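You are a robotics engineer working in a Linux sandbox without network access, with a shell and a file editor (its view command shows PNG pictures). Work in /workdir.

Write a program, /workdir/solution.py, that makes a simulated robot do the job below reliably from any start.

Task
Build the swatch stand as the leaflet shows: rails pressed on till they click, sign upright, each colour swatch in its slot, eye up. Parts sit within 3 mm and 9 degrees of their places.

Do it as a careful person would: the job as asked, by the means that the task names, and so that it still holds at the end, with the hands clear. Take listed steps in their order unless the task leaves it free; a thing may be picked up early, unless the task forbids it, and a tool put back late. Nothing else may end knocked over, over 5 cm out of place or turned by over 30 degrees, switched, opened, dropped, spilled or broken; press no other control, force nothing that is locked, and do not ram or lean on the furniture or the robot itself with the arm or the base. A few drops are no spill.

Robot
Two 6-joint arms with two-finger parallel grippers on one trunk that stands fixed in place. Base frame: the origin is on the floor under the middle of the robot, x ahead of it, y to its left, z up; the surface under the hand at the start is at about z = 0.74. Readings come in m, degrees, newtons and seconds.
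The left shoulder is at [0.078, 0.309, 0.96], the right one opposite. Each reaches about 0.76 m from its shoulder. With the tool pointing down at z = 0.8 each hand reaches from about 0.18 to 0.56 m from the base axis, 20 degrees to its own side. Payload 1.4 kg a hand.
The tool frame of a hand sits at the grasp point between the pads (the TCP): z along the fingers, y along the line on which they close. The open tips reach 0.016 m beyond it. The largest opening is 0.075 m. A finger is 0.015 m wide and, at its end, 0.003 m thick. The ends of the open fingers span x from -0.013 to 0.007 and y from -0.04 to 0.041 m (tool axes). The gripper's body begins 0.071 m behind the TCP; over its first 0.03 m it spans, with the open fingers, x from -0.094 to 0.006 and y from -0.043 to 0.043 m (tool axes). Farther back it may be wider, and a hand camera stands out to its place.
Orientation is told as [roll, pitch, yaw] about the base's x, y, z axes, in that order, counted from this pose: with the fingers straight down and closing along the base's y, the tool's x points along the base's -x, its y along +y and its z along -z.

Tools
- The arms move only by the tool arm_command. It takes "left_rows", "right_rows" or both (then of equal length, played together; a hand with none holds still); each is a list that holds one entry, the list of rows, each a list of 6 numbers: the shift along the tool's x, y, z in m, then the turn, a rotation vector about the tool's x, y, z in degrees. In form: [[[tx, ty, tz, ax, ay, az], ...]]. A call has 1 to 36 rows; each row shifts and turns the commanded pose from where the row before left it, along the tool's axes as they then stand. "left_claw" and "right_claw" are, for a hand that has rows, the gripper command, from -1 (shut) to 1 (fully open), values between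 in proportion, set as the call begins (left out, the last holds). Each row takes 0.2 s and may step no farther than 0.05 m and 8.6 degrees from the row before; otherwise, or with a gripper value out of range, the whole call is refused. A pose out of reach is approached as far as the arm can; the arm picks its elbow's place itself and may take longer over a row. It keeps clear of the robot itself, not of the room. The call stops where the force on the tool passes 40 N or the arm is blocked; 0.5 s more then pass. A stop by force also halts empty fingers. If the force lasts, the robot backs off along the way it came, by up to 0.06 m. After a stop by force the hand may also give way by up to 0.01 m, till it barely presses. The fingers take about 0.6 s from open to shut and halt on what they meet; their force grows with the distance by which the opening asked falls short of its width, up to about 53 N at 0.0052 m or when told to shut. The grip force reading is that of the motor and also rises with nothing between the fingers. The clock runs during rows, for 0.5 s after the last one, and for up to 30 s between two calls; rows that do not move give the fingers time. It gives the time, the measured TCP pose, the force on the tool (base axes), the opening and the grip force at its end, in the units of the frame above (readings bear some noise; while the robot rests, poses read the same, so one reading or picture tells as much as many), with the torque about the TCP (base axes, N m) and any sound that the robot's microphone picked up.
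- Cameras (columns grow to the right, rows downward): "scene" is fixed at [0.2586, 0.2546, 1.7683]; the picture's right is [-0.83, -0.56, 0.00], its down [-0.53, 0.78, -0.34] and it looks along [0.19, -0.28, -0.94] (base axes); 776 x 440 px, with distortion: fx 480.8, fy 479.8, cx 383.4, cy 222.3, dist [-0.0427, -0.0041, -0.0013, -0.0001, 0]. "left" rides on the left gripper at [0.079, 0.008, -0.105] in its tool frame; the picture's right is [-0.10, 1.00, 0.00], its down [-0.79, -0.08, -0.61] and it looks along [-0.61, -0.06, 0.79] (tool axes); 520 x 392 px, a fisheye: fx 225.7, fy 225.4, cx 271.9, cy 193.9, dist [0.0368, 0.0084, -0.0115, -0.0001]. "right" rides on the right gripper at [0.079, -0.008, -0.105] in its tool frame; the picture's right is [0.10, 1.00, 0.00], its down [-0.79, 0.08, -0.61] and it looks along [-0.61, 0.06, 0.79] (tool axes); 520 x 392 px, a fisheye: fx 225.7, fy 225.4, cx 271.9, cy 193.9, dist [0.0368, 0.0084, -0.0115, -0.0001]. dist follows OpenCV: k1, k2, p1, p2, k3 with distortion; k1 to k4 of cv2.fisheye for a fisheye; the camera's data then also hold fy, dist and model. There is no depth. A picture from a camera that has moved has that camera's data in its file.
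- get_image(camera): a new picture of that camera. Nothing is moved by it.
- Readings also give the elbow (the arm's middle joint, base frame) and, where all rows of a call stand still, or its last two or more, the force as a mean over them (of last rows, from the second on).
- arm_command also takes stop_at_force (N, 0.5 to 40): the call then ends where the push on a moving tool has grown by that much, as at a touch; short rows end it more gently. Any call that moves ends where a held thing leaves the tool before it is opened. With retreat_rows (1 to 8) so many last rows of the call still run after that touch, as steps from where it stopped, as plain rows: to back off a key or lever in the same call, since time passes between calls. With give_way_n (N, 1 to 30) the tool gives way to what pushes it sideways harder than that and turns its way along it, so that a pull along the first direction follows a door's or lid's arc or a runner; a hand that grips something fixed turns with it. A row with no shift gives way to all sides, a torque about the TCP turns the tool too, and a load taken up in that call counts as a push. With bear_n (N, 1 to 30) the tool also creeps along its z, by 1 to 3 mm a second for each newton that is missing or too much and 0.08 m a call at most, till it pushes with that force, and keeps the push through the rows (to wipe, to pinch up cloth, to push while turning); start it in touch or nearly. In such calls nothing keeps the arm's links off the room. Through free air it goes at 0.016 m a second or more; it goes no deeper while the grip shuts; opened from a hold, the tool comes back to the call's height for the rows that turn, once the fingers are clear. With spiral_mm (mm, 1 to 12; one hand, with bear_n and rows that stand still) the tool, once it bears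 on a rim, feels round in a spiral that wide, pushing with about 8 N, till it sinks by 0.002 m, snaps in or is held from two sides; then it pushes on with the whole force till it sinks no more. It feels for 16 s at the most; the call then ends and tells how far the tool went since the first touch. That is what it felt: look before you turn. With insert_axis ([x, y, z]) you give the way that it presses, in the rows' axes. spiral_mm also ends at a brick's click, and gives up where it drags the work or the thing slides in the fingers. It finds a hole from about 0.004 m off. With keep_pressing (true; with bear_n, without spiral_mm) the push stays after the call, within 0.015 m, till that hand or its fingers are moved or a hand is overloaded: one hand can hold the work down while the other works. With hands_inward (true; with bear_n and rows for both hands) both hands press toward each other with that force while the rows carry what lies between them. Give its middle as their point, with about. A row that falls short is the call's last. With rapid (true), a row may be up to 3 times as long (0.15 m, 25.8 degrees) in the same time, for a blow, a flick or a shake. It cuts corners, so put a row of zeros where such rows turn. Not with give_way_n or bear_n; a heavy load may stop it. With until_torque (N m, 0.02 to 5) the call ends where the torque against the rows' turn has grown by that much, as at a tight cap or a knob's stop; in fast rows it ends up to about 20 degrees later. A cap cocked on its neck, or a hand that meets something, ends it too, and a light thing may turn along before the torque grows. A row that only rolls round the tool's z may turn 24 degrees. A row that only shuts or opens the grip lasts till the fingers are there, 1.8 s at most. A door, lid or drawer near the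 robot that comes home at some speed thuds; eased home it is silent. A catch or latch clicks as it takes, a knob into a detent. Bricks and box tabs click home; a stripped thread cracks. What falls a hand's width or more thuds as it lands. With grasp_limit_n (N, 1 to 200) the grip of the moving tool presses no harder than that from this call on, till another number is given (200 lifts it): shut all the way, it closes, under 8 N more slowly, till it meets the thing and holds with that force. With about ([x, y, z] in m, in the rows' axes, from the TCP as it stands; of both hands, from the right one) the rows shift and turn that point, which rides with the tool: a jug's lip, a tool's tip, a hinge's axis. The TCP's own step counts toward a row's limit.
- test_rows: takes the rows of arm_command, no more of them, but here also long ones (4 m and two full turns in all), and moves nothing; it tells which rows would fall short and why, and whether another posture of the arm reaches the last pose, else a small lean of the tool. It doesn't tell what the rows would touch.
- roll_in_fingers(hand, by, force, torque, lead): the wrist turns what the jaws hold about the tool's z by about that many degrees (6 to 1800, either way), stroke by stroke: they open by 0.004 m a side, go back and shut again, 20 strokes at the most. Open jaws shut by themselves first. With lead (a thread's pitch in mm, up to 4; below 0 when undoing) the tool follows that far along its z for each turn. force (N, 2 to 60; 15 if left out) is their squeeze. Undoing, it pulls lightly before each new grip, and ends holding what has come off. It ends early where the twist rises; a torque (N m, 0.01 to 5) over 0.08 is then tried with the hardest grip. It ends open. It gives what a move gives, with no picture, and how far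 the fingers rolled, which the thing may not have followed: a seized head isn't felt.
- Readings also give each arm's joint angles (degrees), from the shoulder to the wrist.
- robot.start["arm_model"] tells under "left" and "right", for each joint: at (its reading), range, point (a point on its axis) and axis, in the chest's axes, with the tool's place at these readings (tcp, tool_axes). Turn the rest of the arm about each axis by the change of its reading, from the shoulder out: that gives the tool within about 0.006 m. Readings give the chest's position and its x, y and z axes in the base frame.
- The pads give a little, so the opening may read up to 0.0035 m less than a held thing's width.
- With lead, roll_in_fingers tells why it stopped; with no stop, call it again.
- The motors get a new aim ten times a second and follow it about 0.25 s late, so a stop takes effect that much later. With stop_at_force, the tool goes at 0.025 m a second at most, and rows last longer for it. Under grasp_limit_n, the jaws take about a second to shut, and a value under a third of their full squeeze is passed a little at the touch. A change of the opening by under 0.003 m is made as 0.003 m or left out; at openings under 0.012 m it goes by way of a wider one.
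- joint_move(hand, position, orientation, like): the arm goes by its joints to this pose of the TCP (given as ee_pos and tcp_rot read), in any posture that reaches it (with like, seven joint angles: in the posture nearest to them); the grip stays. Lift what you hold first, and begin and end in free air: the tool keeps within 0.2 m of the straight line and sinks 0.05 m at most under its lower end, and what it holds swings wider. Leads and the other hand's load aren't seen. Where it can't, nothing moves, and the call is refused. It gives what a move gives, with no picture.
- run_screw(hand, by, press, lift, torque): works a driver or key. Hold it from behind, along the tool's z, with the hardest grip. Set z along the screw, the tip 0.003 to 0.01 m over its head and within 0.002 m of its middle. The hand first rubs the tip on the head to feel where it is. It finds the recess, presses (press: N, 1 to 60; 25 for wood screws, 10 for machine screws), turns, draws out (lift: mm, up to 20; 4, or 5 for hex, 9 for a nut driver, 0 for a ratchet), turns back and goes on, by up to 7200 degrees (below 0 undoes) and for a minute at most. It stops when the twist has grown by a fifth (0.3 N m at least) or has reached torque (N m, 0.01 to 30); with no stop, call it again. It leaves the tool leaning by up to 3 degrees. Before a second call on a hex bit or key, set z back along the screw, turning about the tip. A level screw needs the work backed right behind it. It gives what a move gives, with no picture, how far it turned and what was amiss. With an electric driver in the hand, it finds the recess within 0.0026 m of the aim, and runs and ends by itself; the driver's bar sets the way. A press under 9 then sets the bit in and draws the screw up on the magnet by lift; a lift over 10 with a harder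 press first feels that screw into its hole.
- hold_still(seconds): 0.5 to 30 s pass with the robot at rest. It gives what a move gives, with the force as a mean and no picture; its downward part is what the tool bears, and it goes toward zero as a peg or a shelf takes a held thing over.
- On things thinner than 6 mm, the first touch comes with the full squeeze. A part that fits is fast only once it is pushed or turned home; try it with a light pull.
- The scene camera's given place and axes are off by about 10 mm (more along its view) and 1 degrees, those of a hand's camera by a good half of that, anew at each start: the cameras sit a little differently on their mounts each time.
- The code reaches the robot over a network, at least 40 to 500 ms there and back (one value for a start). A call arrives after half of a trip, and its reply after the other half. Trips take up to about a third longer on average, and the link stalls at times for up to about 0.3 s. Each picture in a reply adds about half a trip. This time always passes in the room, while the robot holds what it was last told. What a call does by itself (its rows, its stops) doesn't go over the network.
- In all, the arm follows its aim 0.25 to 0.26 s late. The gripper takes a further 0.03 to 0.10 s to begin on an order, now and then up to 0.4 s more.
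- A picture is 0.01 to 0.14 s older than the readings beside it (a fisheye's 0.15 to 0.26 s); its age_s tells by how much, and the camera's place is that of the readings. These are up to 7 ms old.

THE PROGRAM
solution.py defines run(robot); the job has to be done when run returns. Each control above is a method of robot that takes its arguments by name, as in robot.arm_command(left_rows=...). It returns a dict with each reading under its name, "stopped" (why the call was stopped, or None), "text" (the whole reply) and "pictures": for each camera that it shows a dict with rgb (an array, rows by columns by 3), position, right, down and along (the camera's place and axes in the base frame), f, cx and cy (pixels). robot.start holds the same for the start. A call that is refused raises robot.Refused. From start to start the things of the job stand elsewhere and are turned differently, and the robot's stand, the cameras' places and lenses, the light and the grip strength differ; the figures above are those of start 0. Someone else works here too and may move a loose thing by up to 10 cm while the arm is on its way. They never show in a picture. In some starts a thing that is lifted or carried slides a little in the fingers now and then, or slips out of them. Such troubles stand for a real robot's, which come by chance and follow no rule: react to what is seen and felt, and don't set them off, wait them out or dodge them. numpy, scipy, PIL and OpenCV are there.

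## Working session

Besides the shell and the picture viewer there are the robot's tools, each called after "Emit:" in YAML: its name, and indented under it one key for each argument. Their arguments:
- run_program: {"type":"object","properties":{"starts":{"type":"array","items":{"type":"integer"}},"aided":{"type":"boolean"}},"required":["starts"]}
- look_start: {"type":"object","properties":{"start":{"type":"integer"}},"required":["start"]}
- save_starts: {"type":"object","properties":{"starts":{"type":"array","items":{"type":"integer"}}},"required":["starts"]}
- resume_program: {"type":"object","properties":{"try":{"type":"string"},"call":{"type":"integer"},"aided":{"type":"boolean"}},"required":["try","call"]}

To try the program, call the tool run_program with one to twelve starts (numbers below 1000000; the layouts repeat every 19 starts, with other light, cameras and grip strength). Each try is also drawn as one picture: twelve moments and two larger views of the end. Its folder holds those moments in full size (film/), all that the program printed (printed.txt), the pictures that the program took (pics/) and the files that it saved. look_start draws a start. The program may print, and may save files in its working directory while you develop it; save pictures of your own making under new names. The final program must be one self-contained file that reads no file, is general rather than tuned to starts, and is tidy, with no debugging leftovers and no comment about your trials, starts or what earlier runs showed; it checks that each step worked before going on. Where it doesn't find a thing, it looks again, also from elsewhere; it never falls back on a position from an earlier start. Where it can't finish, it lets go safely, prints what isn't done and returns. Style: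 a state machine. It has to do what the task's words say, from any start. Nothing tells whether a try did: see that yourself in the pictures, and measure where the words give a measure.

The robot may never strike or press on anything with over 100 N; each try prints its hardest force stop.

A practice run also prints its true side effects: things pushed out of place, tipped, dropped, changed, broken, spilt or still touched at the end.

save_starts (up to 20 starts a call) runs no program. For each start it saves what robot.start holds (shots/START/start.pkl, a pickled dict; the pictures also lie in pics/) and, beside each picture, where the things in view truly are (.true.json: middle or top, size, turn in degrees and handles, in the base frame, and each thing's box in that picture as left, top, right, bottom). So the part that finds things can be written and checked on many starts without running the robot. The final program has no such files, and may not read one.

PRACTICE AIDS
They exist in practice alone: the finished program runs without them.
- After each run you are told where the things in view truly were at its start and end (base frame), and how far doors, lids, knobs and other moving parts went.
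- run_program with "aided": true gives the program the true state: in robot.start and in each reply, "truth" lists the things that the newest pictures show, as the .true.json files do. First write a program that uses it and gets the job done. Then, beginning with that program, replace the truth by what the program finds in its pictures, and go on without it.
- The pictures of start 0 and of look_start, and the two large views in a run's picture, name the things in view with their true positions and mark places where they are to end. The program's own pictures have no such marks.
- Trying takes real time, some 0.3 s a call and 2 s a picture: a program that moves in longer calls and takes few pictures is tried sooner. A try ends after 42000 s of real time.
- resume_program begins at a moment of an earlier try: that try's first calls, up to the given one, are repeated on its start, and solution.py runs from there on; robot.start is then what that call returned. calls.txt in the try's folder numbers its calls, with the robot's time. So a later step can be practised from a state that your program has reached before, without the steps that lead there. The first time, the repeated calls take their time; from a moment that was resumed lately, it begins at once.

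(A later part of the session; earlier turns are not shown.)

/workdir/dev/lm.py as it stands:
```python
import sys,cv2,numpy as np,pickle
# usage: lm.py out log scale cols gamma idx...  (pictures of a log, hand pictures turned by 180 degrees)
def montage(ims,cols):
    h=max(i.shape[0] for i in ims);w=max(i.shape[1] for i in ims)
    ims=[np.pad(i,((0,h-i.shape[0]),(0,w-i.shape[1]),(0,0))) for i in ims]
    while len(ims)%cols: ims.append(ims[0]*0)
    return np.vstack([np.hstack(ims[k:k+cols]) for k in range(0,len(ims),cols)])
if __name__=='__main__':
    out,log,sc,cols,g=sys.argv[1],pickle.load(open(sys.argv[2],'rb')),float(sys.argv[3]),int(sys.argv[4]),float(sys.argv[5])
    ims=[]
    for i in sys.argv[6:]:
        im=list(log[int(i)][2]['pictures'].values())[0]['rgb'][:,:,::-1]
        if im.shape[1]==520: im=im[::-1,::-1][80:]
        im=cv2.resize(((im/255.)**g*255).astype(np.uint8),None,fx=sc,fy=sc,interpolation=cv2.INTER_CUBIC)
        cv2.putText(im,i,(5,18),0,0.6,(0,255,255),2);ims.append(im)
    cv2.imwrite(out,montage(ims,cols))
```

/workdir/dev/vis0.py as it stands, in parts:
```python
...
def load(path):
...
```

```bash
cd /workdir; awk '/^== 70 /,/^== 103 /' runs/019_start3/say.txt | cut -c1-200 | head -90
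```

```text
== 70 draw_plinth t 168.5 cpu 26.8
== 70 pick t 168.5 cpu 26.8
  # grasp low rail 51.42 left 46 [ 60.    5.  180.   20.   12.    0.4]
   71 l to [516.8 303.6 825.3] err [-0.3 -0.5  1.6] [ 0.2 -0.1 -0.2] F [-0.  0. -0.] op 46.1
   see 72 tray+ 0.87 OK 554 d [-1.4 -1.2  0.7] [-0.1  0.3 -0. ]
   see 72 low rail 0.73 OK 198 d [-0.  -0.2  0.4] [ 0.1 -0.  -0. ]
   73 l to [521.9 303.2 791.1] err [ 0.4 -1.4  2. ] [-0.3 -0.1  0.3] F [-1. -1.  1.] op 46.1
   see 74 tray+ 0.85 OK 597 d [-0.9 -0.4  0.6] [-0.1  0.2 -0.1]
   see 74 low rail 0.75 OK 258 d [-0.1  0.   0.1] [-0.   0.   0.1]
   75 l to [516.8 303.2 766.8] err [-2.6  0.  -0. ] [ 0.2  0.7 -0.4] F [2. 1. 1.] op 46.1
   see 76 tray+ 0.8 OK 543 d [-1.1 -0.6  0.2] [ 0.   0.3 -0.1]
   see 76 low rail 0.62 OK 187 d [-0.   0.1  0.1] [-0.1 -0.   0. ]
   see 76 low rail 0.62 OK 190 d [-0.1  0.4 -0. ] [-0.  -0.   0.1]
   see 76 low rail 0.62 OK 191 d [-0.1  0.4 -0. ] [-0.  -0.   0.1]
   77 l to [516.7 303.2 766.8] err [ 1.  -0.5  0. ] [-0.  -0.3  0.2] F [ 4. -0. -0.] op 46.1
   78 l play  [516.7 303.3 770.2] F [2.5, -0.4, 1.1] op 21.1  
== 78 pull_free t 213.0 cpu 64.88
  # pull [20.  -0.2  0. ] 7.54
   79 l to [536.7 303.1 770.2] err [-0.7 -0.6  0.6] [0.1 0.1 0.1] F [-4. -0.  0.] op 20.9
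   80 l play  [536.2 302.6 770.9] F [2.1, -0.2, 0.2] op 36.0  
   81 l to [516.2 302.4 820.9] err [-0.9  0.9  0.7] [-0.3  0.1  0.1] F [ 4.  1. -0.] op 36.0
   see 82 tray+ 0.86 OK 666 d [-1.3 -0.4  0.2] [-0.1  0.2 -0.1]
   see 82 low rail 0.64 OK 256 d [-0.9 -0.1  0.3] [-0.1 -0.1 -1. ]
   see 82 low rail 0.64 OK 256 d [-0.9 -0.1  0.3] [-0.1 -0.1 -1. ]
   see 82 low rail 0.64 OK 256 d [-0.9 -0.1  0.3] [-0.1 -0.1 -1. ]
== 82 pick t 223.3 cpu 70.24
  # grasp low rail 5.77 left 32 [  0.   11.  180.   20.   -3.    2.3]
   83 l to [538.6 361.6 822.9] err [-1.1 -1.3  0.2] [-0.1  0.3 -0.2] F [-17.  -0.  -1.] op 31.9
   see 84 tray+ 0.9 OK 595 d [-1.6 -1.7 -0. ] [-0.1  0.3 -0.1]
   see 84 low rail 0.64 OK 206 d [ 0.5 -0.2  0.1] [-0.  -0.  -0.2]
   see 84 low rail 0.64 OK 206 d [ 0.5  0.1 -0.2] [-0.   0.  -0.3]
   see 84 low rail 0.64 OK 206 d [ 0.5  0.1 -0.2] [-0.   0.  -0.3]
   85 l to [537.1 362.3 788.2] err [ 0.6 -2.1 -0.6] [-0.1  0.2 -0.2] F [1. 0. 1.] op 31.9
   see 86 tray+ 0.87 OK 582 d [-0.5  0.7  0. ] [0.  0.1 0. ]
   see 86 low rail 0.6 OK 282 d [ 0.2  0.1 -0.1] [-0. -0. -0.]
   see 86 low rail 0.6 OK 280 d [ 0.2  0.3 -0.2] [ 0.  0. -0.]
   see 86 low rail 0.6 OK 280 d [ 0.2  0.3 -0.2] [ 0.  0. -0.]
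   87 l to [537.  362.4 788. ] err [ 0.4 -1.4  0.2] [ 0.2  0.2 -0.2] F [ 2. -1. -1.] op 31.9
   88 l to [533.  362.6 763.4] err [-0.2 -0.6  0.1] [-0.2 -0.2 -0.1] F [-2. -1.  0.] op 31.9
   see 89 tray+ 0.85 OK 472 d [-0.6  0.7  0.2] [0.1 0.1 0.1]
   see 89 low rail 0.56 OK 270 d [ 0.1  0.  -0.2] [ 0.  0. -0.]
   see 89 low rail 0.56 OK 271 d [ 0.1  0.2 -0.4] [ 0.  0. -0.]
   see 89 low rail 0.56 OK 271 d [ 0.1  0.2 -0.4] [ 0.  0. -0.]
   90 l play  [536.1 361.7 765.2] F [3.9, -0.9, -0.1] op 21.4  
   91 l to [536.1 361.7 783.2] err [ 0.1  0.5 -2.2] [0.  0.3 0. ] F [ 0. -1. -2.] op 21.4
   92 l to [536.1 361.7 830.2] err [ 1.1  0.8 -3. ] [0.  0.2 0. ] F [-0.  0. -2.] op 21.4
== 92 carry t 240.8 cpu 71.8
   93 l to [371.4  60.8 838.3] err [-2.5  2.6 -0.8] [0.1 0.  0.2] F [ 2. -2. -1.] op 21.4
   94 r to [396.8 -92.6 859.4] err [-1.3 -1.9 -2.4] [ 0.   0.2 -0.3] F [-0. -1. -0.] op 0.0
   see 95 plinth 0.03 FAIL 669 d [0. 0. 0.] [0. 0. 0.]
   see 95 plinth 0.03 FAIL 669 d [0. 0. 0.] [0. 0. 0.]
   see 95 plinth 0.04 FAIL 669 d [0. 0. 0.] [0. 0. 0.]
   see 95 low rail 0.76 OK 168 d [-0.4  2.4  2.2] [ 1.6 -0.1 -0.5]
   see 96 plinth 0.13 FAIL 497 d [0. 0. 0.] [0. 0. 0.]
   see 96 plinth 0.11 FAIL 497 d [0. 0. 0.] [0. 0. 0.]
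   see 96 plinth 0.12 FAIL 497 d [0. 0. 0.] [0. 0. 0.]
   see 96 low rail 0.78 OK 219 d [1.  0.2 3.2] [-0.3  0.5  0.2]
   97 l to [370.5  60.7 794.6] err [-2.   0.5  0.8] [-0.4  0.   0.1] F [-0.  1.  0.] op 21.1
   see 98 plinth 0.03 FAIL 610 d [0. 0. 0.] [0. 0. 0.]
   see 98 plinth 0.03 FAIL 610 d [0. 0. 0.] [0. 0. 0.]
   see 98 plinth 0.03 FAIL 610 d [0. 0. 0.] [0. 0. 0.]
   see 98 low rail 0.75 OK 218 d [-0.7 -0.2 -0.3] [ 0.6 -0.2  0.1]
   see 99 plinth 0.1 FAIL 486 d [0. 0. 0.] [0. 0. 0.]
   see 99 plinth 0.09 FAIL 486 d [0. 0. 0.] [0. 0. 0.]
   see 99 plinth 0.09 FAIL 486 d [0. 0. 0.] [0. 0. 0.]
   see 99 low rail 0.94 OK 221 d [0.  0.  0.3] [-0.   0.1  0. ]
== 99 insert t 252.6 cpu 73.76
   100 l to [370.6  60.8 783.3] err [ 0.2  0.2 -0.1] [0.1 0.  0.2] F [-0.  1. -0.] op 21.1
   see 101 plinth 0.12 FAIL 460 d [0. 0. 0.] [0. 0. 0.]
   see 101 plinth 0.12 FAIL 460 d [0. 0. 0.] [0. 0. 0.]
   see 101 plinth 0.09 FAIL 460 d [0. 0. 0.] [0. 0. 0.]
   see 101 low rail 0.93 OK 219 d [-0.1 -0.  -0. ] [-0.   0.1 -0. ]
  # off [-0.1 -0.2 12.5 -0.1 -0.1  0.2]
   102 l to [370.6  60.8 770.8] err [1.2 1.4 2.1] [-0.   0.1  0.2] F [-1.  0.  3.] op 21.1
  # in [-1.2 -1.4  2.1  0.  -0.1  0.2]
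== 102 feel t 258.9 cpu 74.21
== 102 press t 258.9 cpu 74.21
   103 l play  [370.7  62.4 772.6] F [0.5, 0.4, 2.0] op 21.1  
   104 l play  [370.9  62.5 772.8] F [1.8, -1.6, 0.8] op 21.1  
  # TROUBLE the low rail does not click
== 104 recover t 266.6 cpu 74.23
   105 l to [370.9  62.5 822.8] err [ 0.2  1.1 -0.9] [-0.   0.1 -0. ] F [ 0. -1.  0.] op 21.1
== 105 carry t 268.4 cpu 74.24
   106 l to [370.6  60.8 834.4] err [ 1.   2.2 -0.2] [-0.3  0.3  0.1] F [-0.  0. -1.] op 21.1
   107 r to [400.4 -93.  860. ] err [-1.6 -1.  -1.4] [-0.   0.   0.4] F [-2. -1. -1.] op 0.0
   see 108 plinth 0.03 FAIL 658 d [0. 0. 0.] [0. 0. 0.]
   see 108 plinth 0.03 FAIL 658 d [0. 0. 0.] [0. 0. 0.]
   see 108 plinth 0.03 FAIL 658 d [0. 0. 0.] [0. 0. 0.]
   see 108 low rail 0.79 OK 176 d [ 0.2  0.1 -0.6] [ 0.4 -0.4  0. ]
   see 109 plinth 0.12 FAIL 488 d [0. 0. 0.] [0. 0. 0.]
```

```bash
cd /workdir; python3 dev/pv.py 019_start0 5 3 200,60,330,170 371 -371 019_start17 167 -167 471 -471
```

```text
Traceback (most recent call last):
  File "/workdir/dev/pv.py", line 20, in <module>
    n=abs(int(a));p=list(P[n].values())[0];im=cv2.imdecode(p['rgb'],1)[:,:,::-1]
                         ~^^^
KeyError: 167
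```

View /workdir/v/a.png

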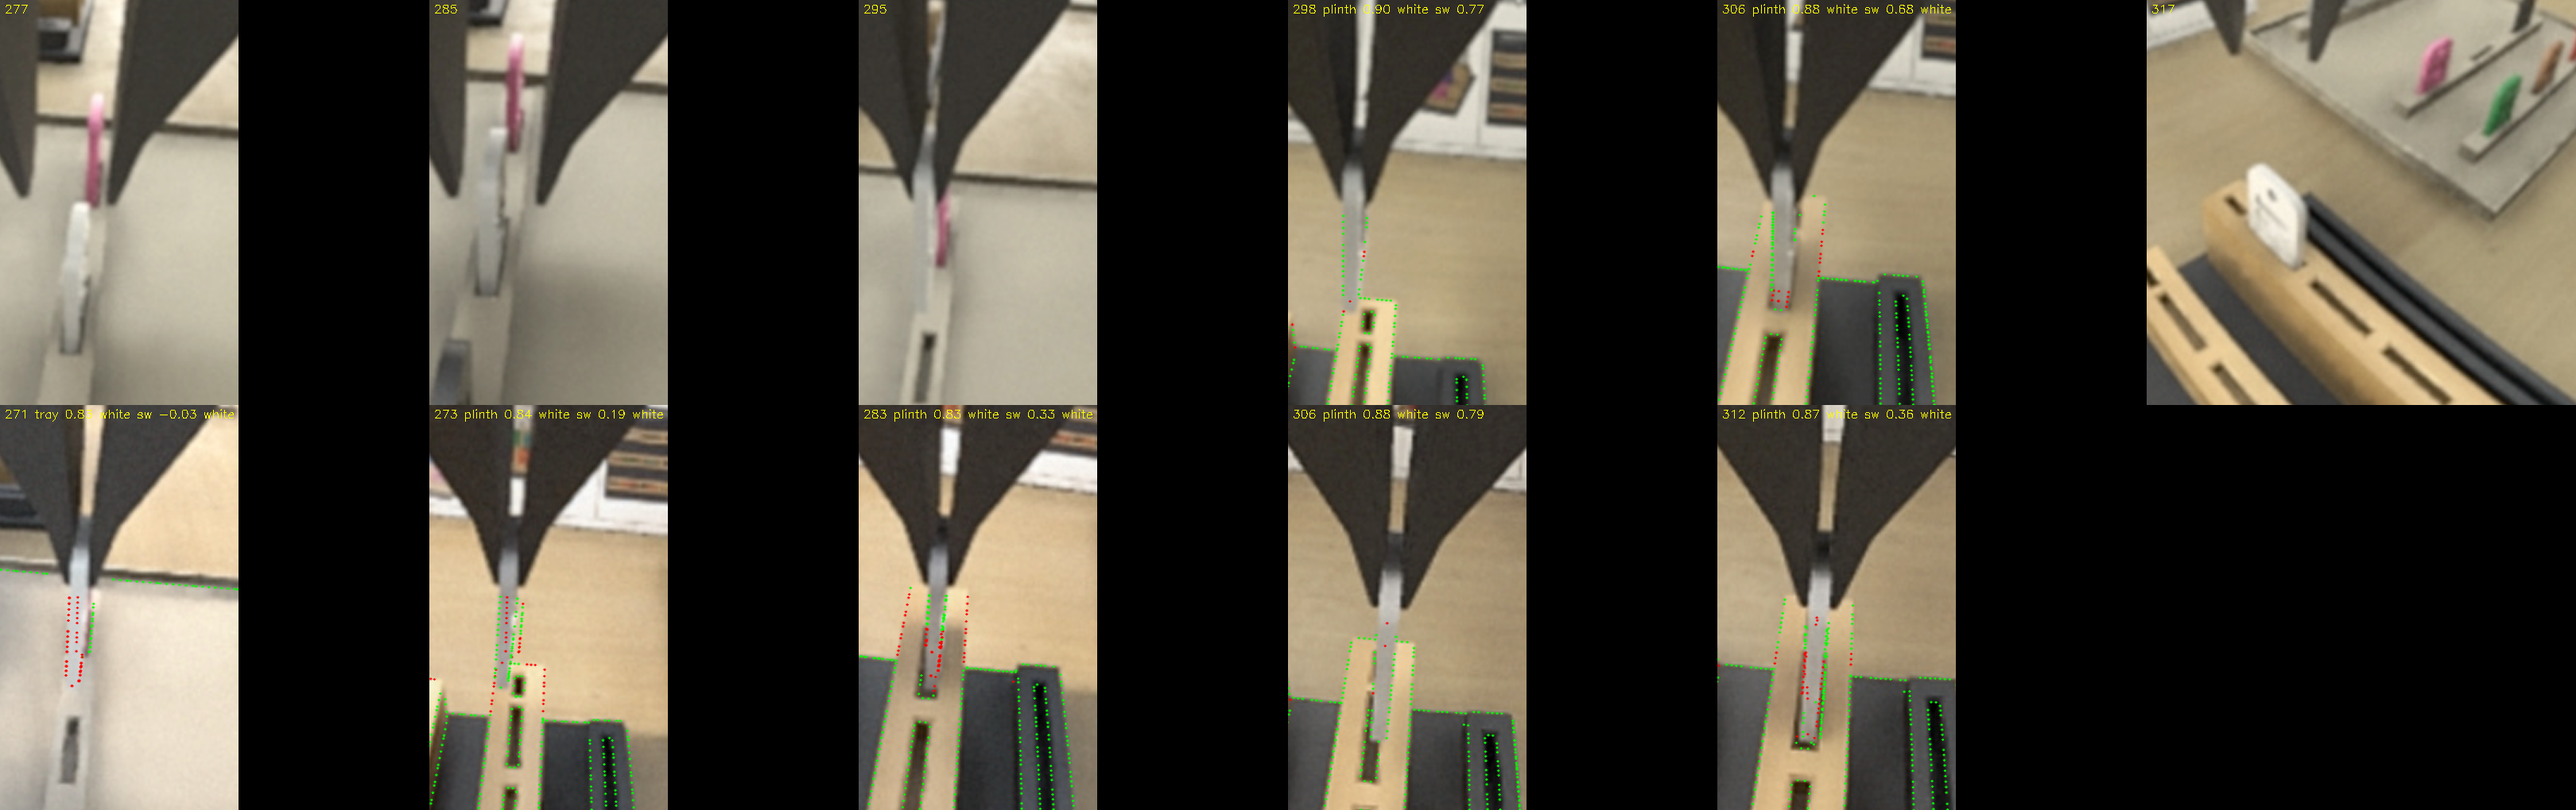

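View /workdir/runs/019_start3/film.png

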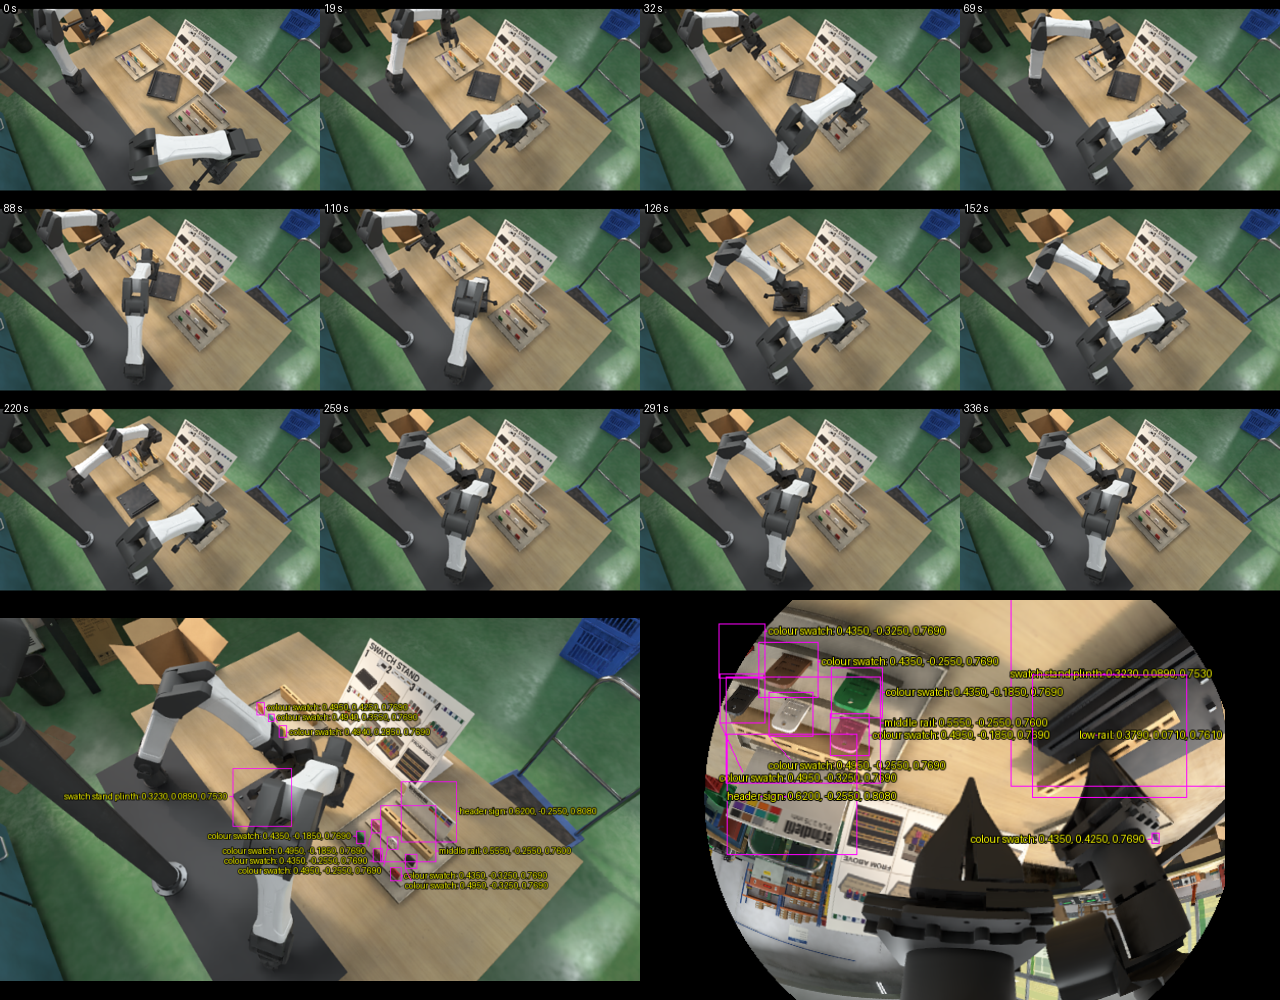

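```bash
cd /workdir; grep -n "see.*swatch" runs/019_start17/say.txt | grep -B0 -E "see (16[5-9]|47[0-3]) " ; python3 dev/pv.py 019_start0 5 3 200,60,330,170 371 -371 019_start17 169 -169 473 -473
```

```text
299:   see 169 white swatch 0.58 OK 58 d [1.1 0.1 8.8] [-4.8  4.1  0.5]
--
845:   see 473 orange swatch 0.59 OK 35 d [ 0.4 -0.1 -3.8] [-1.8 -0.1 -2.9]
```

View /workdir/v/a.png

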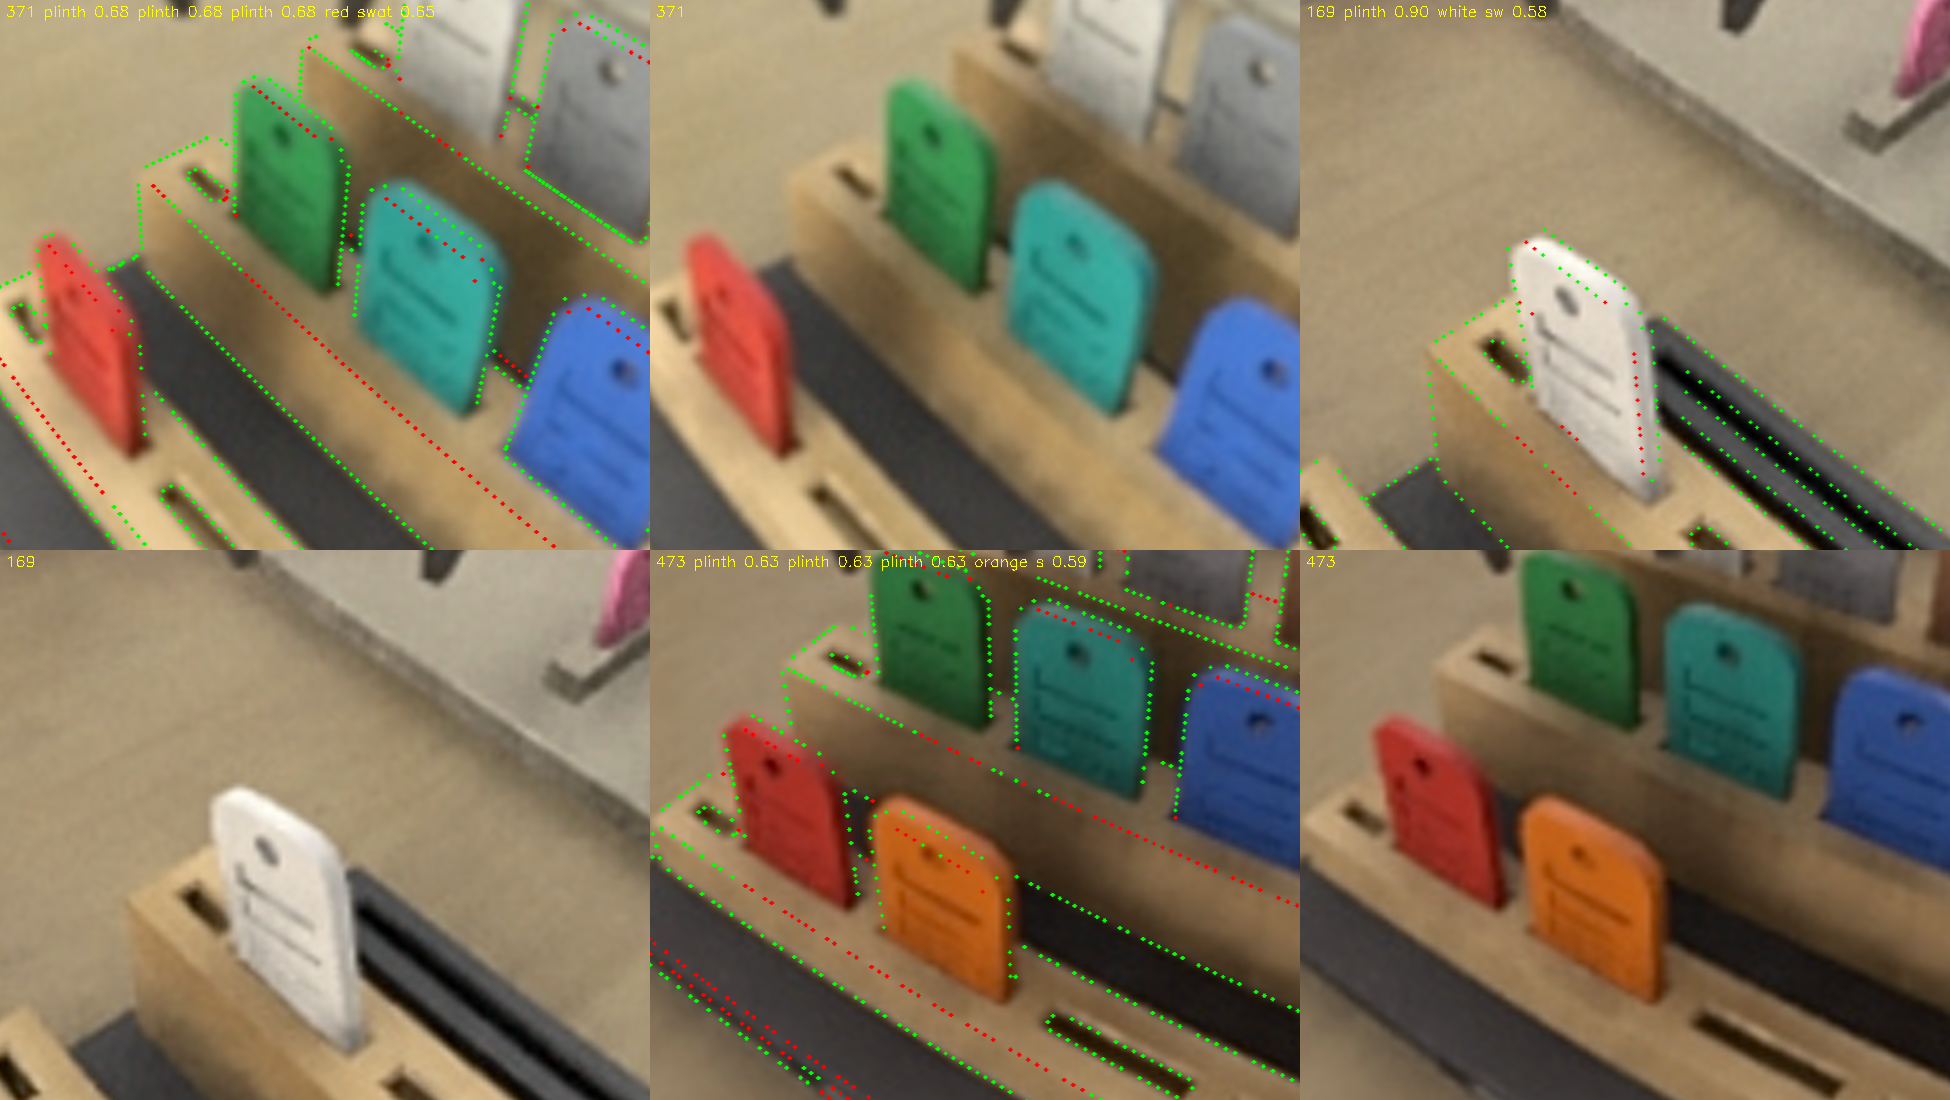

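```bash
cd /workdir; awk '/^== 15[0-9] carry/,/^== 169 /' runs/019_start17/say.txt | cut -c1-170 | grep -v "tray+"; echo ......; awk '/^== 27[0-9] feel/,/^== 279 /' runs/019_start17/say.txt | cut -c1-260
```

```text
== 153 carry t 288.3 cpu 41.5
   154 r to [431.5 -29.5 904. ] err [0.3 0.9 1.6] [ 0.5 -0.5  0.1] F [ 2. -1. -0.] op 3.0
   155 l to [459.4 127.6 901.9] err [ 6.9 -2.5  6.6] [-0.7 -1.4  0.1] F [-2.  1.  0.] op 0.0
   see 156 plinth+ 0.78 OK 860 d [-0.7  0.1 -0.7] [ 0.1 -0.  -0.3]
   see 156 white swatch 0.84 OK 35 d [ 0.2 -1.8 -1. ] [-0.2  0.1 -0.4]
   see 157 plinth+ 0.91 OK 848 d [ 0.2 -0.6 -0.1] [-0.1 -0.  -0.1]
   see 157 white swatch 0.82 OK 32 d [-0.1 -0.1  0. ] [-0.1 -0.   0.2]
   158 r to [431.2 -30.1 864.1] err [-2.8  0.6 -0.3] [ 0.1 -0.1  0.2] F [-1. -2.  1.] op 3.0
   see 159 plinth+ 0.77 OK 864 d [-0.1 -0.  -0. ] [ 0.  0. -0.]
   see 159 white swatch 0.8 OK 34 d [-0.4  1.2 -3.2] [ 0.3  0.2 -0.4]
   see 160 plinth+ 0.89 OK 1000 d [-1.7  2.8 -0.5] [0.3 0.2 0. ]
   see 160 white swatch 0.91 OK 35 d [ 0.1 -0.   0.1] [-0. -0.  0.]
== 160 insert t 300.8 cpu 42.45
   161 r to [431.  -30.1 856.7] err [-0.6 -1.2 -0.1] [-0.4  0.1 -0.2] F [-0. -0.  1.] op 3.0
   see 162 plinth+ 0.9 OK 1022 d [ 0.4  0.3 -0.3] [ 0.1 -0.  -0.1]
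   see 162 white swatch 0.87 OK 27 d [ 0.1 -0.   0.1] [-0.1 -0.1  0. ]
  # off [ 1.   1.5 14.2  0.6 -0.1 -0.1]
   163 r to [431.  -30.3 856.7] err [-0.1 -0.2  0.1] [-0.  0. -0.] F [ 2.  1. -0.] op 3.0
   164 r to [430.9 -30.3 842.7] err [0.9 0.4 3.4] [ 0.1 -0.3 -0. ] F [ 0. -0.  2.] op 3.0
  # in [-1.2 -0.5  3.4 -0.1  0.3 -0. ]
== 164 feel t 306.6 cpu 42.69
== 164 release t 306.6 cpu 42.69
   165 r to [431.8 -29.9 842.7] err [0.  0.  3.3] [ 0. -0.  0.] F [-2. -1.  2.] op 3.0
  # let go [-1.2 -0.5  3.3 -0.1  0.3 -0. ]
   166 r play  [432.3 -29.4 844.6] F [0.1, 0.0, 1.6] op 18.0  
   167 r to [432.3 -29.4 889.6] err [0.3 0.4 0.6] [ 0.1 -0.1  0. ] F [ 1.  1. -0.] op 18.0
== 167 check t 310.7 cpu 42.71
   168 r to [418.7 -15.8 926.1] err [ 1.  -0.   0.2] [ 0.1 -0.1 -0.1] F [-2. -2. -0.] op 18.0
   see 169 plinth+ 0.9 OK 786 d [-0.2  2.2 -0. ] [0.2 0.1 0.2]
   see 169 white swatch 0.58 OK 58 d [1.1 0.1 8.8] [-4.8  4.1  0.5]
  # left 0.58 [-0.8 -0.   8.9  4.6 -4.2  0.5]
  # TROUBLE the white swatch is not in its place
== 169 recover t 314.7 cpu 42.94
......
== 273 feel t 485.2 cpu 50.84
   274 r to [312.2 -35.1 849.6] err [-1.1  0.8 -7.1] [-0.2  0.6 -0.4] F [3. 3. 0.] op 3.0
  # felt (0, 0) [ 1.6 -0.7  0.2  0.2 -0.6 -0.4]
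== 274 release t 489.9 cpu 50.87
   275 r to [311.  -34.3 842.4] err [1.5 0.8 1.1] [ 0.  -0.3 -0.1] F [-1. -2. -1.] op 3.0
  # let go [-0.2 -1.5  1.1  0.2 -0.3 -0.6]
   276 r play  [312.1 -33.9 843.5] F [-0.3, -2.2, -0.3] op 18.0  
   277 r to [312.1 -33.9 888.5] err [0.  1.5 0.8] [-0.1  0.1 -0.2] F [ 0. -0. -2.] op 18.0
== 277 check t 494.0 cpu 50.88
   278 r play  [298.7 -20.8 918.8] F [-0.9, -2.6, -2.0] op 18.0  ['right hand out of reach, approached as far as the arm can: row 13 (row 13: the arm would meet the other arm; short by 0.003 m and 3.0 degrees)']
   278 r to [299.1 -20.8 926.6] err [-0.4  0.  -7.8] [0.4 1.9 6.6] F [-1. -3. -2.] op 18.0
  # TROUBLE the arm was stopped on its way
== 278 recover t 497.2 cpu 50.91
   279 r to [298.7 -20.8 968.8] err [ 0.2  0.3 -2.4] [ 0.1 -0.1  0.3] F [-0.  0. -1.] op 18.0
== 279 pick t 498.8 cpu 50.91
```

```bash
cd /workdir; awk '/^== 470 /,/^== 490 /' runs/019_start4/say.txt | cut -c1-170 | grep -v "tray+" | uniq; awk '/^== 5[0-9] draw/,/^== 70 pick/' runs/019_start3/say.txt | cut -c1-170 | tail -12
```

```text
== 470 pick t 995.9 cpu 59.45
  # grasp red swatch 0.0 left 20 [  0.  14. 180.  20.   0.   8.]
   471 r to [ 330. -340.  930.] err [ 3.9 -2.   4.7] [-0.3 -0.6 -0.1] F [1. 0. 1.] op 17.9
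   472 l to [421.4 111.8 865.3] err [1.2 1.7 2.3] [-0.  -0.2 -0. ] F [-1.  1. -0.] op 19.9
   see 473 plinth+ 0.71 OK 862 d [ 1.3  2.5 -1.1] [ 0.3 -0.1 -0.1]
   see 473 plinth+ 0.71 OK 873 d [ 1.3  2.5 -1.1] [ 0.3 -0.  -0.2]
   see 473 plinth+ 0.71 OK 875 d [ 1.2  2.5 -1. ] [ 0.2  0.  -0.2]
   see 473 red swatch 0.09 FAIL 21 d [0. 0. 0.] [0. 0. 0.]
   474 l to [422.2 109.3 830.4] err [-1.   1.4 -1.3] [ 0.2  0.4 -0.1] F [-1.  0.  2.] op 19.9
   see 475 plinth+ 0.68 OK 993 d [ 0.   1.6 -0.7] [ 0.2  0.  -0.1]
   see 475 plinth+ 0.68 OK 982 d [-0.   1.6 -0.7] [ 0.1  0.1 -0.1]
   see 475 plinth+ 0.68 OK 990 d [-0.1  1.6 -0.6] [ 0.1  0.1 -0.2]
   see 475 red swatch 0.22 FAIL 28 d [0. 0. 0.] [0. 0. 0.]
   476 l to [422.5 107.6 805.4] err [ 0.2  0.2 -0.5] [ 0.1 -0.2 -0.1] F [-0. -1.  1.] op 19.9
   see 477 plinth+ 0.65 OK 963 d [-0.3  0.9 -0.8] [0.1 0.1 0.1]
   see 477 plinth+ 0.65 OK 956 d [-0.3  0.9 -0.7] [0.1 0.1 0.1]
   see 477 plinth+ 0.65 OK 947 d [-0.3  0.9 -0.7] [0.1 0.1 0.1]
   see 477 red swatch 0.24 FAIL 32 d [0. 0. 0.] [0. 0. 0.]
   478 l play  [422.4 106.8 805. ] F [-0.8, 1.4, 0.8] op 3.1  
   479 l to [422.4 106.8 823. ] err [ 0.8 -0.9  1.3] [ 0.1 -0.2  0.1] F [-4.  2. -0.] op 3.1
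   480 l to [422.4 106.8 870. ] err [ 1.   0.1 -0. ] [-0.   0.   0.1] F [-0. -0. -1.] op 3.1
== 480 carry t 1019.0 cpu 61.67
   481 l to [422.9 103.  874. ] err [0.4 0.1 1.4] [-0.1 -0.2  0.1] F [-2.  1.  0.] op 3.1
   482 r to [450.5 -52.8 868.9] err [8.3 4.2 0.6] [ 0.6 -0.8  0.1] F [-2. -2.  0.] op 0.0
   see 483 plinth+ 0.69 OK 796 d [-0.6 -1.2 -0.5] [-0.1  0.  -0.1]
   see 483 plinth+ 0.69 OK 792 d [-0.6 -1.3 -0.3] [-0.1 -0.  -0.1]
   see 483 plinth+ 0.69 OK 800 d [-0.7 -1.3 -0.3] [-0.  -0.  -0.1]
   see 483 red swatch 0.25 FAIL 39 d [0. 0. 0.] [0. 0. 0.]
   see 483 red swatch 0.28 FAIL 39 d [0. 0. 0.] [0. 0. 0.]
   see 483 red swatch 0.49 OK 34 d [-7.3  0.4  9.1] [ 0.5 25.8 -0.2]
   see 484 plinth+ 0.73 OK 972 d [ 1.3  2.7 -0.6] [ 0.3 -0.1  0.2]
   see 484 red swatch 0.62 OK 29 d [-0.8 -0.9  0.5] [1.2 0.6 2.1]
   485 l to [412.6 104.  822.2] err [ 0.7 -0.5  0.5] [0.6 0.1 0.4] F [-0. -0.  1.] op 3.1
   see 486 plinth+ 0.68 OK 795 d [-0.1 -0.1 -0. ] [-0.  0.  0.]
   see 486 plinth+ 0.68 OK 791 d [-0.2 -0.1  0. ] [-0.  0. -0.]
   see 486 plinth+ 0.68 OK 792 d [-0.2 -0.1  0. ] [-0.  0. -0.]
   see 486 red swatch 0.34 FAIL 24 d [0. 0. 0.] [0. 0. 0.]
   see 486 red swatch 0.38 FAIL 24 d [0. 0. 0.] [0. 0. 0.]
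   see 486 red swatch 0.37 FAIL 24 d [0. 0. 0.] [0. 0. 0.]
   see 487 plinth+ 0.61 OK 686 d [ 0.8  0.8 -0.3] [ 0.1 -0.   0.4]
   see 487 plinth+ 0.61 OK 693 d [ 0.8  0.9 -0.3] [ 0.1 -0.   0.5]
   see 487 plinth+ 0.61 OK 691 d [ 0.8  0.9 -0.3] [0.1 0.  0.5]
   see 487 red swatch 0.81 OK 20 d [-0.1 -0.  -0.1] [-0.2  0.3  0.3]
== 487 insert t 1029.2 cpu 64.0
   488 l to [412.3 103.9 811.2] err [-0.8  1.2  0.4] [0.1 0.2 0.2] F [ 0. -2.  1.] op 3.1
   see 489 plinth+ 0.62 OK 719 d [ 0.3  1.3 -0.4] [0.1 0.  0.2]
   see 489 plinth+ 0.62 OK 711 d [ 0.2  1.2 -0.4] [0.  0.  0.2]
   see 489 plinth+ 0.61 OK 711 d [ 0.2  1.2 -0.4] [-0.   0.   0.2]
   see 489 red swatch 0.7 OK 20 d [-0. -0. -0.] [-0.1  0.1  0.1]
  # off [ 1.   0.1 14.7 -0.  -0.3  0.1]
   490 l to [412.3 104.  797.2] err [ 5.  -1.2  9.8] [-0.9 -1.7  0. ] F [-3.  1.  6.] op 3.1
  # in [-6.1  1.7 10.2  0.8  1.7  0. ]
== 490 feel t 1037.2 cpu 64.61
   61 l to [360.4 -57.4 795.6] err [-1.   2.9 -1.6] [0.6 0.3 0.3] F [-1.  1.  1.] op 39.8
   see 62 plinth 0.04 FAIL 385 d [0. 0. 0.] [0. 0. 0.]
   63 l to [360.4 -57.4 770.6] err [ 0.4  0.1 -0.2] [-0.   0.1 -0.1] F [0. 0. 0.] op 39.8
   see 64 plinth 0.05 FAIL 440 d [0. 0. 0.] [0. 0. 0.]
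   65 l play  [360.4 -57.  769.3] F [0.4, 0.1, 1.0] op 0.0  
   66 l to [373.  -78.5 770.3] err [-0.5 -1.2  1.5] [-0.1 -0.3  0.2] F [-2.  3.  0.] op 0.0
   67 l play  [372.8 -80.5 772.1] F [-0.3, 0.8, 0.1] op 40.1  
   68 l to [372.8 -80.5 832.1] err [ 0.4 -1.   0.1] [-0.1 -0.1  0.1] F [-1.  0. -1.] op 40.1
   see 69 plinth 0.02 FAIL 372 d [0. 0. 0.] [0. 0. 0.]
   70 l to [330. 340. 930.] err [ 0.3  1.  -1.5] [ 0.3 -0.   0.2] F [ 2. -1.  0.] op 40.1
== 70 draw_plinth t 168.5 cpu 26.8
== 70 pick t 168.5 cpu 26.8
```

```bash
cd /workdir; awk '/find_plinth/,/^== 70 pick/' runs/019_start3/say.txt | cut -c1-170 | head -60; awk '/^== 4[3-6][0-9] /' runs/019_start4/say.txt; awk '/^== 45[0-9] insert/,/^== 470 /' runs/019_start4/say.txt | cut -c1-170 | grep -v "tray+" | uniq
```

```text
== 24 find_plinth t 48.9 cpu 20.98
   25 l to [460.   99.8 950. ] err [ 0.3 -0.3 -0.2] [ 0.4 -0.1 -0.3] F [-2.  1. -1.] op 74.9
   see 26 tray+ 0.63 OK 111 d [-1.8 -1.5 -0.9] [-0.3  0.   0. ]
   hunt 26 plinth 0.74 [507.9  40.6 740.1] 33.89 up [0. 0. 1.]
   27 l to [330. 340. 930.] err [1.4 0.  0.2] [-0.2 -0.1  0.3] F [ 2. -0.  0.] op 74.9
   28 r to [460.  -40.1 950. ] err [-1.8  0.7  2.6] [ 0.1 -0.3  0.5] F [-3. -2. -1.] op 74.9
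   see 29 tray+ 0.91 OK 210 d [-3.7  6.2 -3. ] [0.8 0.1 0.1]
   see 29 plinth 0.93 OK 365 d [13.4 15.8  0.3] [ 0.  -0.1  2.2]
   30 r to [ 330. -340.  930.] err [-0.3  2.2 -0.1] [ 0.4  0.  -0.1] F [2. 0. 1.] op 74.9
== 30 draw_plinth t 82.9 cpu 23.89
  # plan right 36 48 [-5.6 78.5 29.7] [ 0.6  0.  -0.8]
   31 r to [435.7  93.7 852.2] err [ 2.8 -1.1  1. ] [-0.   0.1  0.1] F [-2. -2.  0.] op 40.1
   see 32 plinth 0.73 OK 595 d [-1.6  3.8  0.9] [ 0.6  0.1 -0.1]
   33 r to [467.7 116.6 794.9] err [ 2.5  1.6 -0.2] [ 0.5 -0.1 -0. ] F [-3. -3.  0.] op 40.1
   see 34 plinth 0.82 OK 380 d [-1.1  1.8  0.9] [ 0.7  0.3 -0.1]
   35 r to [467.8 116.5 769.9] err [-1.5  2.1  1.5] [ 0.4  0.3 -0.1] F [ 1. -0.  1.] op 40.1
   36 r to [467.8 116.5 769.9] err [-0.1  0.2  0.2] [ 0.2 -0.1  0.1] F [1. 3. 1.] op 40.1
   see 37 plinth 0.66 OK 428 d [-0.3  1.   0. ] [ 0.2  0.1 -0. ]
   38 r play  [468.  115.9 770.1] F [0.6, 1.2, 1.5] op 17.8  
   40 r to [329.3 -24.7 770.9] err [ 9.1 -4.3 -0.2] [-0.9 -0.8 -2.4] F [ 1. -1.  1.] op 17.8
   41 r play  [333.9 -29.2 771. ] F [-2.2, -1.7, 0.0] op 39.8  
   42 r to [333.9 -29.2 831. ] err [ 2.1 -1.9 -2.3] [-0.6  0.   0.2] F [ 0.  0. -1.] op 39.8
   see 43 plinth 0.73 OK 429 d [-0.   0.3  1.2] [ 0.3  0.5 -0.6]
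   44 r to [ 330. -340.  930.] err [0.4 2.5 1.8] [ 0.6 -0.4 -0.1] F [ 1. -0.  1.] op 39.8
== 44 draw_plinth t 119.5 cpu 25.07
  # plan left 15 15 [ 2.  78.5 30.7] [-0.3  0.  -0.9]
   45 l to [316.5  -8.4 861.6] err [1.9 0.  1.2] [-0.3 -0.3 -0.1] F [-1.  2.  0.] op 40.1
   see 46 plinth 0.76 OK 443 d [-2.6 -2.6  1.1] [-0.5 -0.1 -0.5]
   47 l to [332.8 -23.6 796. ] err [-2.6 -1.2  0.6] [-0.1  0.1 -0.4] F [-2.  2. -0.] op 40.1
   see 48 plinth 0.59 OK 379 d [-0.2 -3.   0.7] [-0.2 -0.3 -0. ]
   49 l to [332.2 -23.9 771. ] err [ 0.9 -1.8  1. ] [-0.2 -0.1  0.2] F [ 1. -0.  1.] op 40.1
   50 l to [332.2 -23.9 771. ] err [ 0.9 -1.9  1.4] [-0.5 -0.4  0.1] F [ 1. -2.  1.] op 40.1
   51 l to [332.2 -23.9 771. ] err [ 0.8 -1.5  1.1] [-0.6 -0.2 -0. ] F [-1.  0.  0.] op 39.8
   see 52 plinth 0.56 OK 378 d [ 0.3 -0.7  0.9] [-0.3  0.  -0.1]
   53 l play  [333.1 -25.4 771.7] F [-1.6, 1.9, 0.5] op 17.8  
   54 l to [374.5 -78.5 772.4] err [-11.9  19.1   0.7] [ 3.5  3.4 -0.2] F [-2.  6.  2.] op 17.8
   55 l play  [370.3 -68.5 773.2] F [-3.2, 7.3, 1.4] op 39.8  
   56 l to [370.3 -68.5 833.2] err [-1.8  2.5  0. ] [0.6 0.4 0. ] F [ 0. -0. -2.] op 39.8
   see 57 plinth 0.68 OK 376 d [ 3.7  2.3 -0.3] [ 0.5  0.2 -1.3]
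   58 l to [330. 340. 930.] err [-1.8  1.2 -2. ] [ 0.4  0.5 -0.1] F [ 3. -0.  0.] op 39.8
== 58 draw_plinth t 147.4 cpu 25.99
  # plan left 3 3 [ 2.  78.5 30.7] [-0.3  0.  -0.9]
   59 l to [338.1 -57.3 861.4] err [-1.4 -0.   0.8] [-0.2  0.3 -0.3] F [-1.  3. -0.] op 39.8
   see 60 plinth 0.81 OK 441 d [-2.4  1.1  0.4] [0.1 0.1 0.1]
   61 l to [360.4 -57.4 795.6] err [-1.   2.9 -1.6] [0.6 0.3 0.3] F [-1.  1.  1.] op 39.8
   see 62 plinth 0.04 FAIL 385 d [0. 0. 0.] [0. 0. 0.]
   63 l to [360.4 -57.4 770.6] err [ 0.4  0.1 -0.2] [-0.   0.1 -0.1] F [0. 0. 0.] op 39.8
   see 64 plinth 0.05 FAIL 440 d [0. 0. 0.] [0. 0. 0.]
   65 l play  [360.4 -57.  769.3] F [0.4, 0.1, 1.0] op 0.0  
   66 l to [373.  -78.5 770.3] err [-0.5 -1.2  1.5] [-0.1 -0.3  0.2] F [-2.  3.  0.] op 0.0
   67 l play  [372.8 -80.5 772.1] F [-0.3, 0.8, 0.1] op 40.1  
   68 l to [372.8 -80.5 832.1] err [ 0.4 -1.   0.1] [-0.1 -0.1  0.1] F [-1.  0. -1.] op 40.1
   see 69 plinth 0.02 FAIL 372 d [0. 0. 0.] [0. 0. 0.]
   70 l to [330. 340. 930.] err [ 0.3  1.  -1.5] [ 0.3 -0.   0.2] F [ 2. -1.  0.] op 40.1
== 70 draw_plinth t 168.5 cpu 26.8
== 70 pick t 168.5 cpu 26.8
== 431 check t 915.0 cpu 57.27
== 433 pick t 919.0 cpu 57.5
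== 450 carry t 949.4 cpu 58.1
== 458 insert t 968.5 cpu 58.88
== 463 feel t 978.2 cpu 59.09
== 464 release t 983.4 cpu 59.11
== 467 check t 988.8 cpu 59.13
== 469 recover t 993.0 cpu 59.44
== 458 insert t 968.5 cpu 58.88
   459 r to [422.8 102.2 825.1] err [0.5 0.6 1. ] [ 0.1 -0.1 -0. ] F [ -8. -11.  -1.] op 3.1
   see 460 plinth+ 0.77 OK 965 d [-0.7  0.6 -0. ] [ 0.1  0.1 -0. ]
   see 460 red swatch 0.75 OK 25 d [ 0.  -0.  -0.1] [-0.1 -0.1 -0. ]
  # off [-1.2 -0.1 14.9  0.1  0.2 -0. ]
   461 r to [422.8 102.2 825.3] err [0.2 2.7 3.1] [ 0.4 -0.1  0.4] F [-1. -2. -0.] op 3.1
   462 r to [422.8 102.2 825.3] err [-1.2 -0.6 -1.5] [-0.3  0.1  0. ] F [-0.  0. -1.] op 3.1
   463 r to [422.8 102.2 811.3] err [2.  1.6 7.4] [ 0.2 -0.3 -0.1] F [1. 1. 2.] op 3.1
  # in [-2.2 -1.9  7.4 -0.2  0.3 -0.1]
== 463 feel t 978.2 cpu 59.09
   464 r to [422.8 102.2 818.6] err [-1.7  0.8 -8.9] [-0.2  0.5 -0.3] F [-0.  0.  1.] op 3.1
  # felt (0, 0) [ 2.1 -0.6 -1.5  0.2 -0.5 -0.3]
== 464 release t 983.4 cpu 59.11
   465 r to [421.1 103.  811.3] err [ 1.4  2.4 10. ] [ 0.6 -0.5 -0.3] F [1. 1. 0.] op 3.1
  # let go [ 0.3 -3.6 10.  -0.4 -0.  -0.6]
   466 r play  [421.4 104.5 818.9] F [2.3, 1.8, 0.0] op 17.9  
   !! unreachable [421.4 104.5 863.9] (array([ 49.3,  73.4,  13.8,  80.1, -14.7, -49.4]), np.float64(-1.865637648868983))
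   467 r to [421.4 104.5 863.9] err [-25.4 -26.7 -51. ] [-8.1  7.1  0.1] F [ 2.  1. -0.] op 17.9
== 467 check t 988.8 cpu 59.13
   468 r to [366.1  64.7 893.5] err [-0.9 -1.6  1.7] [-0.4  0.4 -0. ] F [2. 2. 1.] op 17.9
   see 469 plinth+ 0.83 OK 1212 d [-0.6  0.9  1. ] [0.1 0.1 0.3]
   see 469 red swatch 0.48 OK 24 d [-0.   0.5 -3.8] [-4.7 -0.4 -0.2]
  # left 0.48 [-0.  -0.4 -3.9  4.6  0.4 -0.2]
  # TROUBLE the red swatch is not in its place
== 469 recover t 993.0 cpu 59.44
   470 r to [332.   22.9 944.2] err [-2.  -1.6  2.7] [-0.  -0.2 -0.2] F [-3. -5. -2.] op 17.9
== 470 pick t 995.9 cpu 59.45
```

```bash
cd /workdir; python3 dev/pv.py 019_start17 6 4 205,60,305,170 156 -156 159 -159; cp v/a.png v/b.png; cat > dev/q4.py <<'E'
import sys,json,glob,pickle
sys.path[:0]=['/workdir/src','/workdir/dev']
from c_job import *
np.set_printoptions(precision=0,suppress=True,linewidth=200)
for s in range(19):
    st=pickle.load(open(f'/workdir/shots/{s}/start.pkl','rb'))
    f=glob.glob(f'/workdir/shots/{s}/pics/*scene*.true.json')[0];t=json.load(open(f))
    if s==0: print(str(t)[:400])
    L=t if isinstance(t,list) else t['things']
    g=lambda n:[ (np.round(1000*np.array(x['middle'][:2])).astype(int).tolist(),x.get('turn',x.get('turned'))) for x in L if n in x['name']]
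    print(s,'plinth',g('plinth'),'sign',g('sign'))
E
python3 dev/q4.py
```

```text
{'time_s': 0.0, 'things': [{'name': 'swatch stand plinth', 'centre': [0.468, 0.013, 0.753], 'size': [0.21, 0.184, 0.027], 'yaw': -165.0, 'tilt': 0, 'foot_top_z': [0.74, 0.767], 'box': [314, 178, 430, 281]}, {'name': 'colour swatch', 'centre': [0.435, -0.375, 0.769], 'size': [0.03, 0.004, 0.05], 'yaw': -90.0, 'tilt': 0, 'foot_top_z': [0.744, 0.794]}, {'name': 'colour swatch', 'centre': [0.504, 0.37Traceback (most recent call last):
  File "/workdir/dev/q4.py", line 11, in <module>
    print(s,'plinth',g('plinth'),'sign',g('sign'))
                     ~^^^^^^^^^^
  File "/workdir/dev/q4.py", line 10, in <lambda>
    g=lambda n:[ (np.round(1000*np.array(x['middle'][:2])).astype(int).tolist(),x.get('turn',x.get('turned'))) for x in L if n in x['name']]
                                         ~^^^^^^^^^^
KeyError: 'middle'
```

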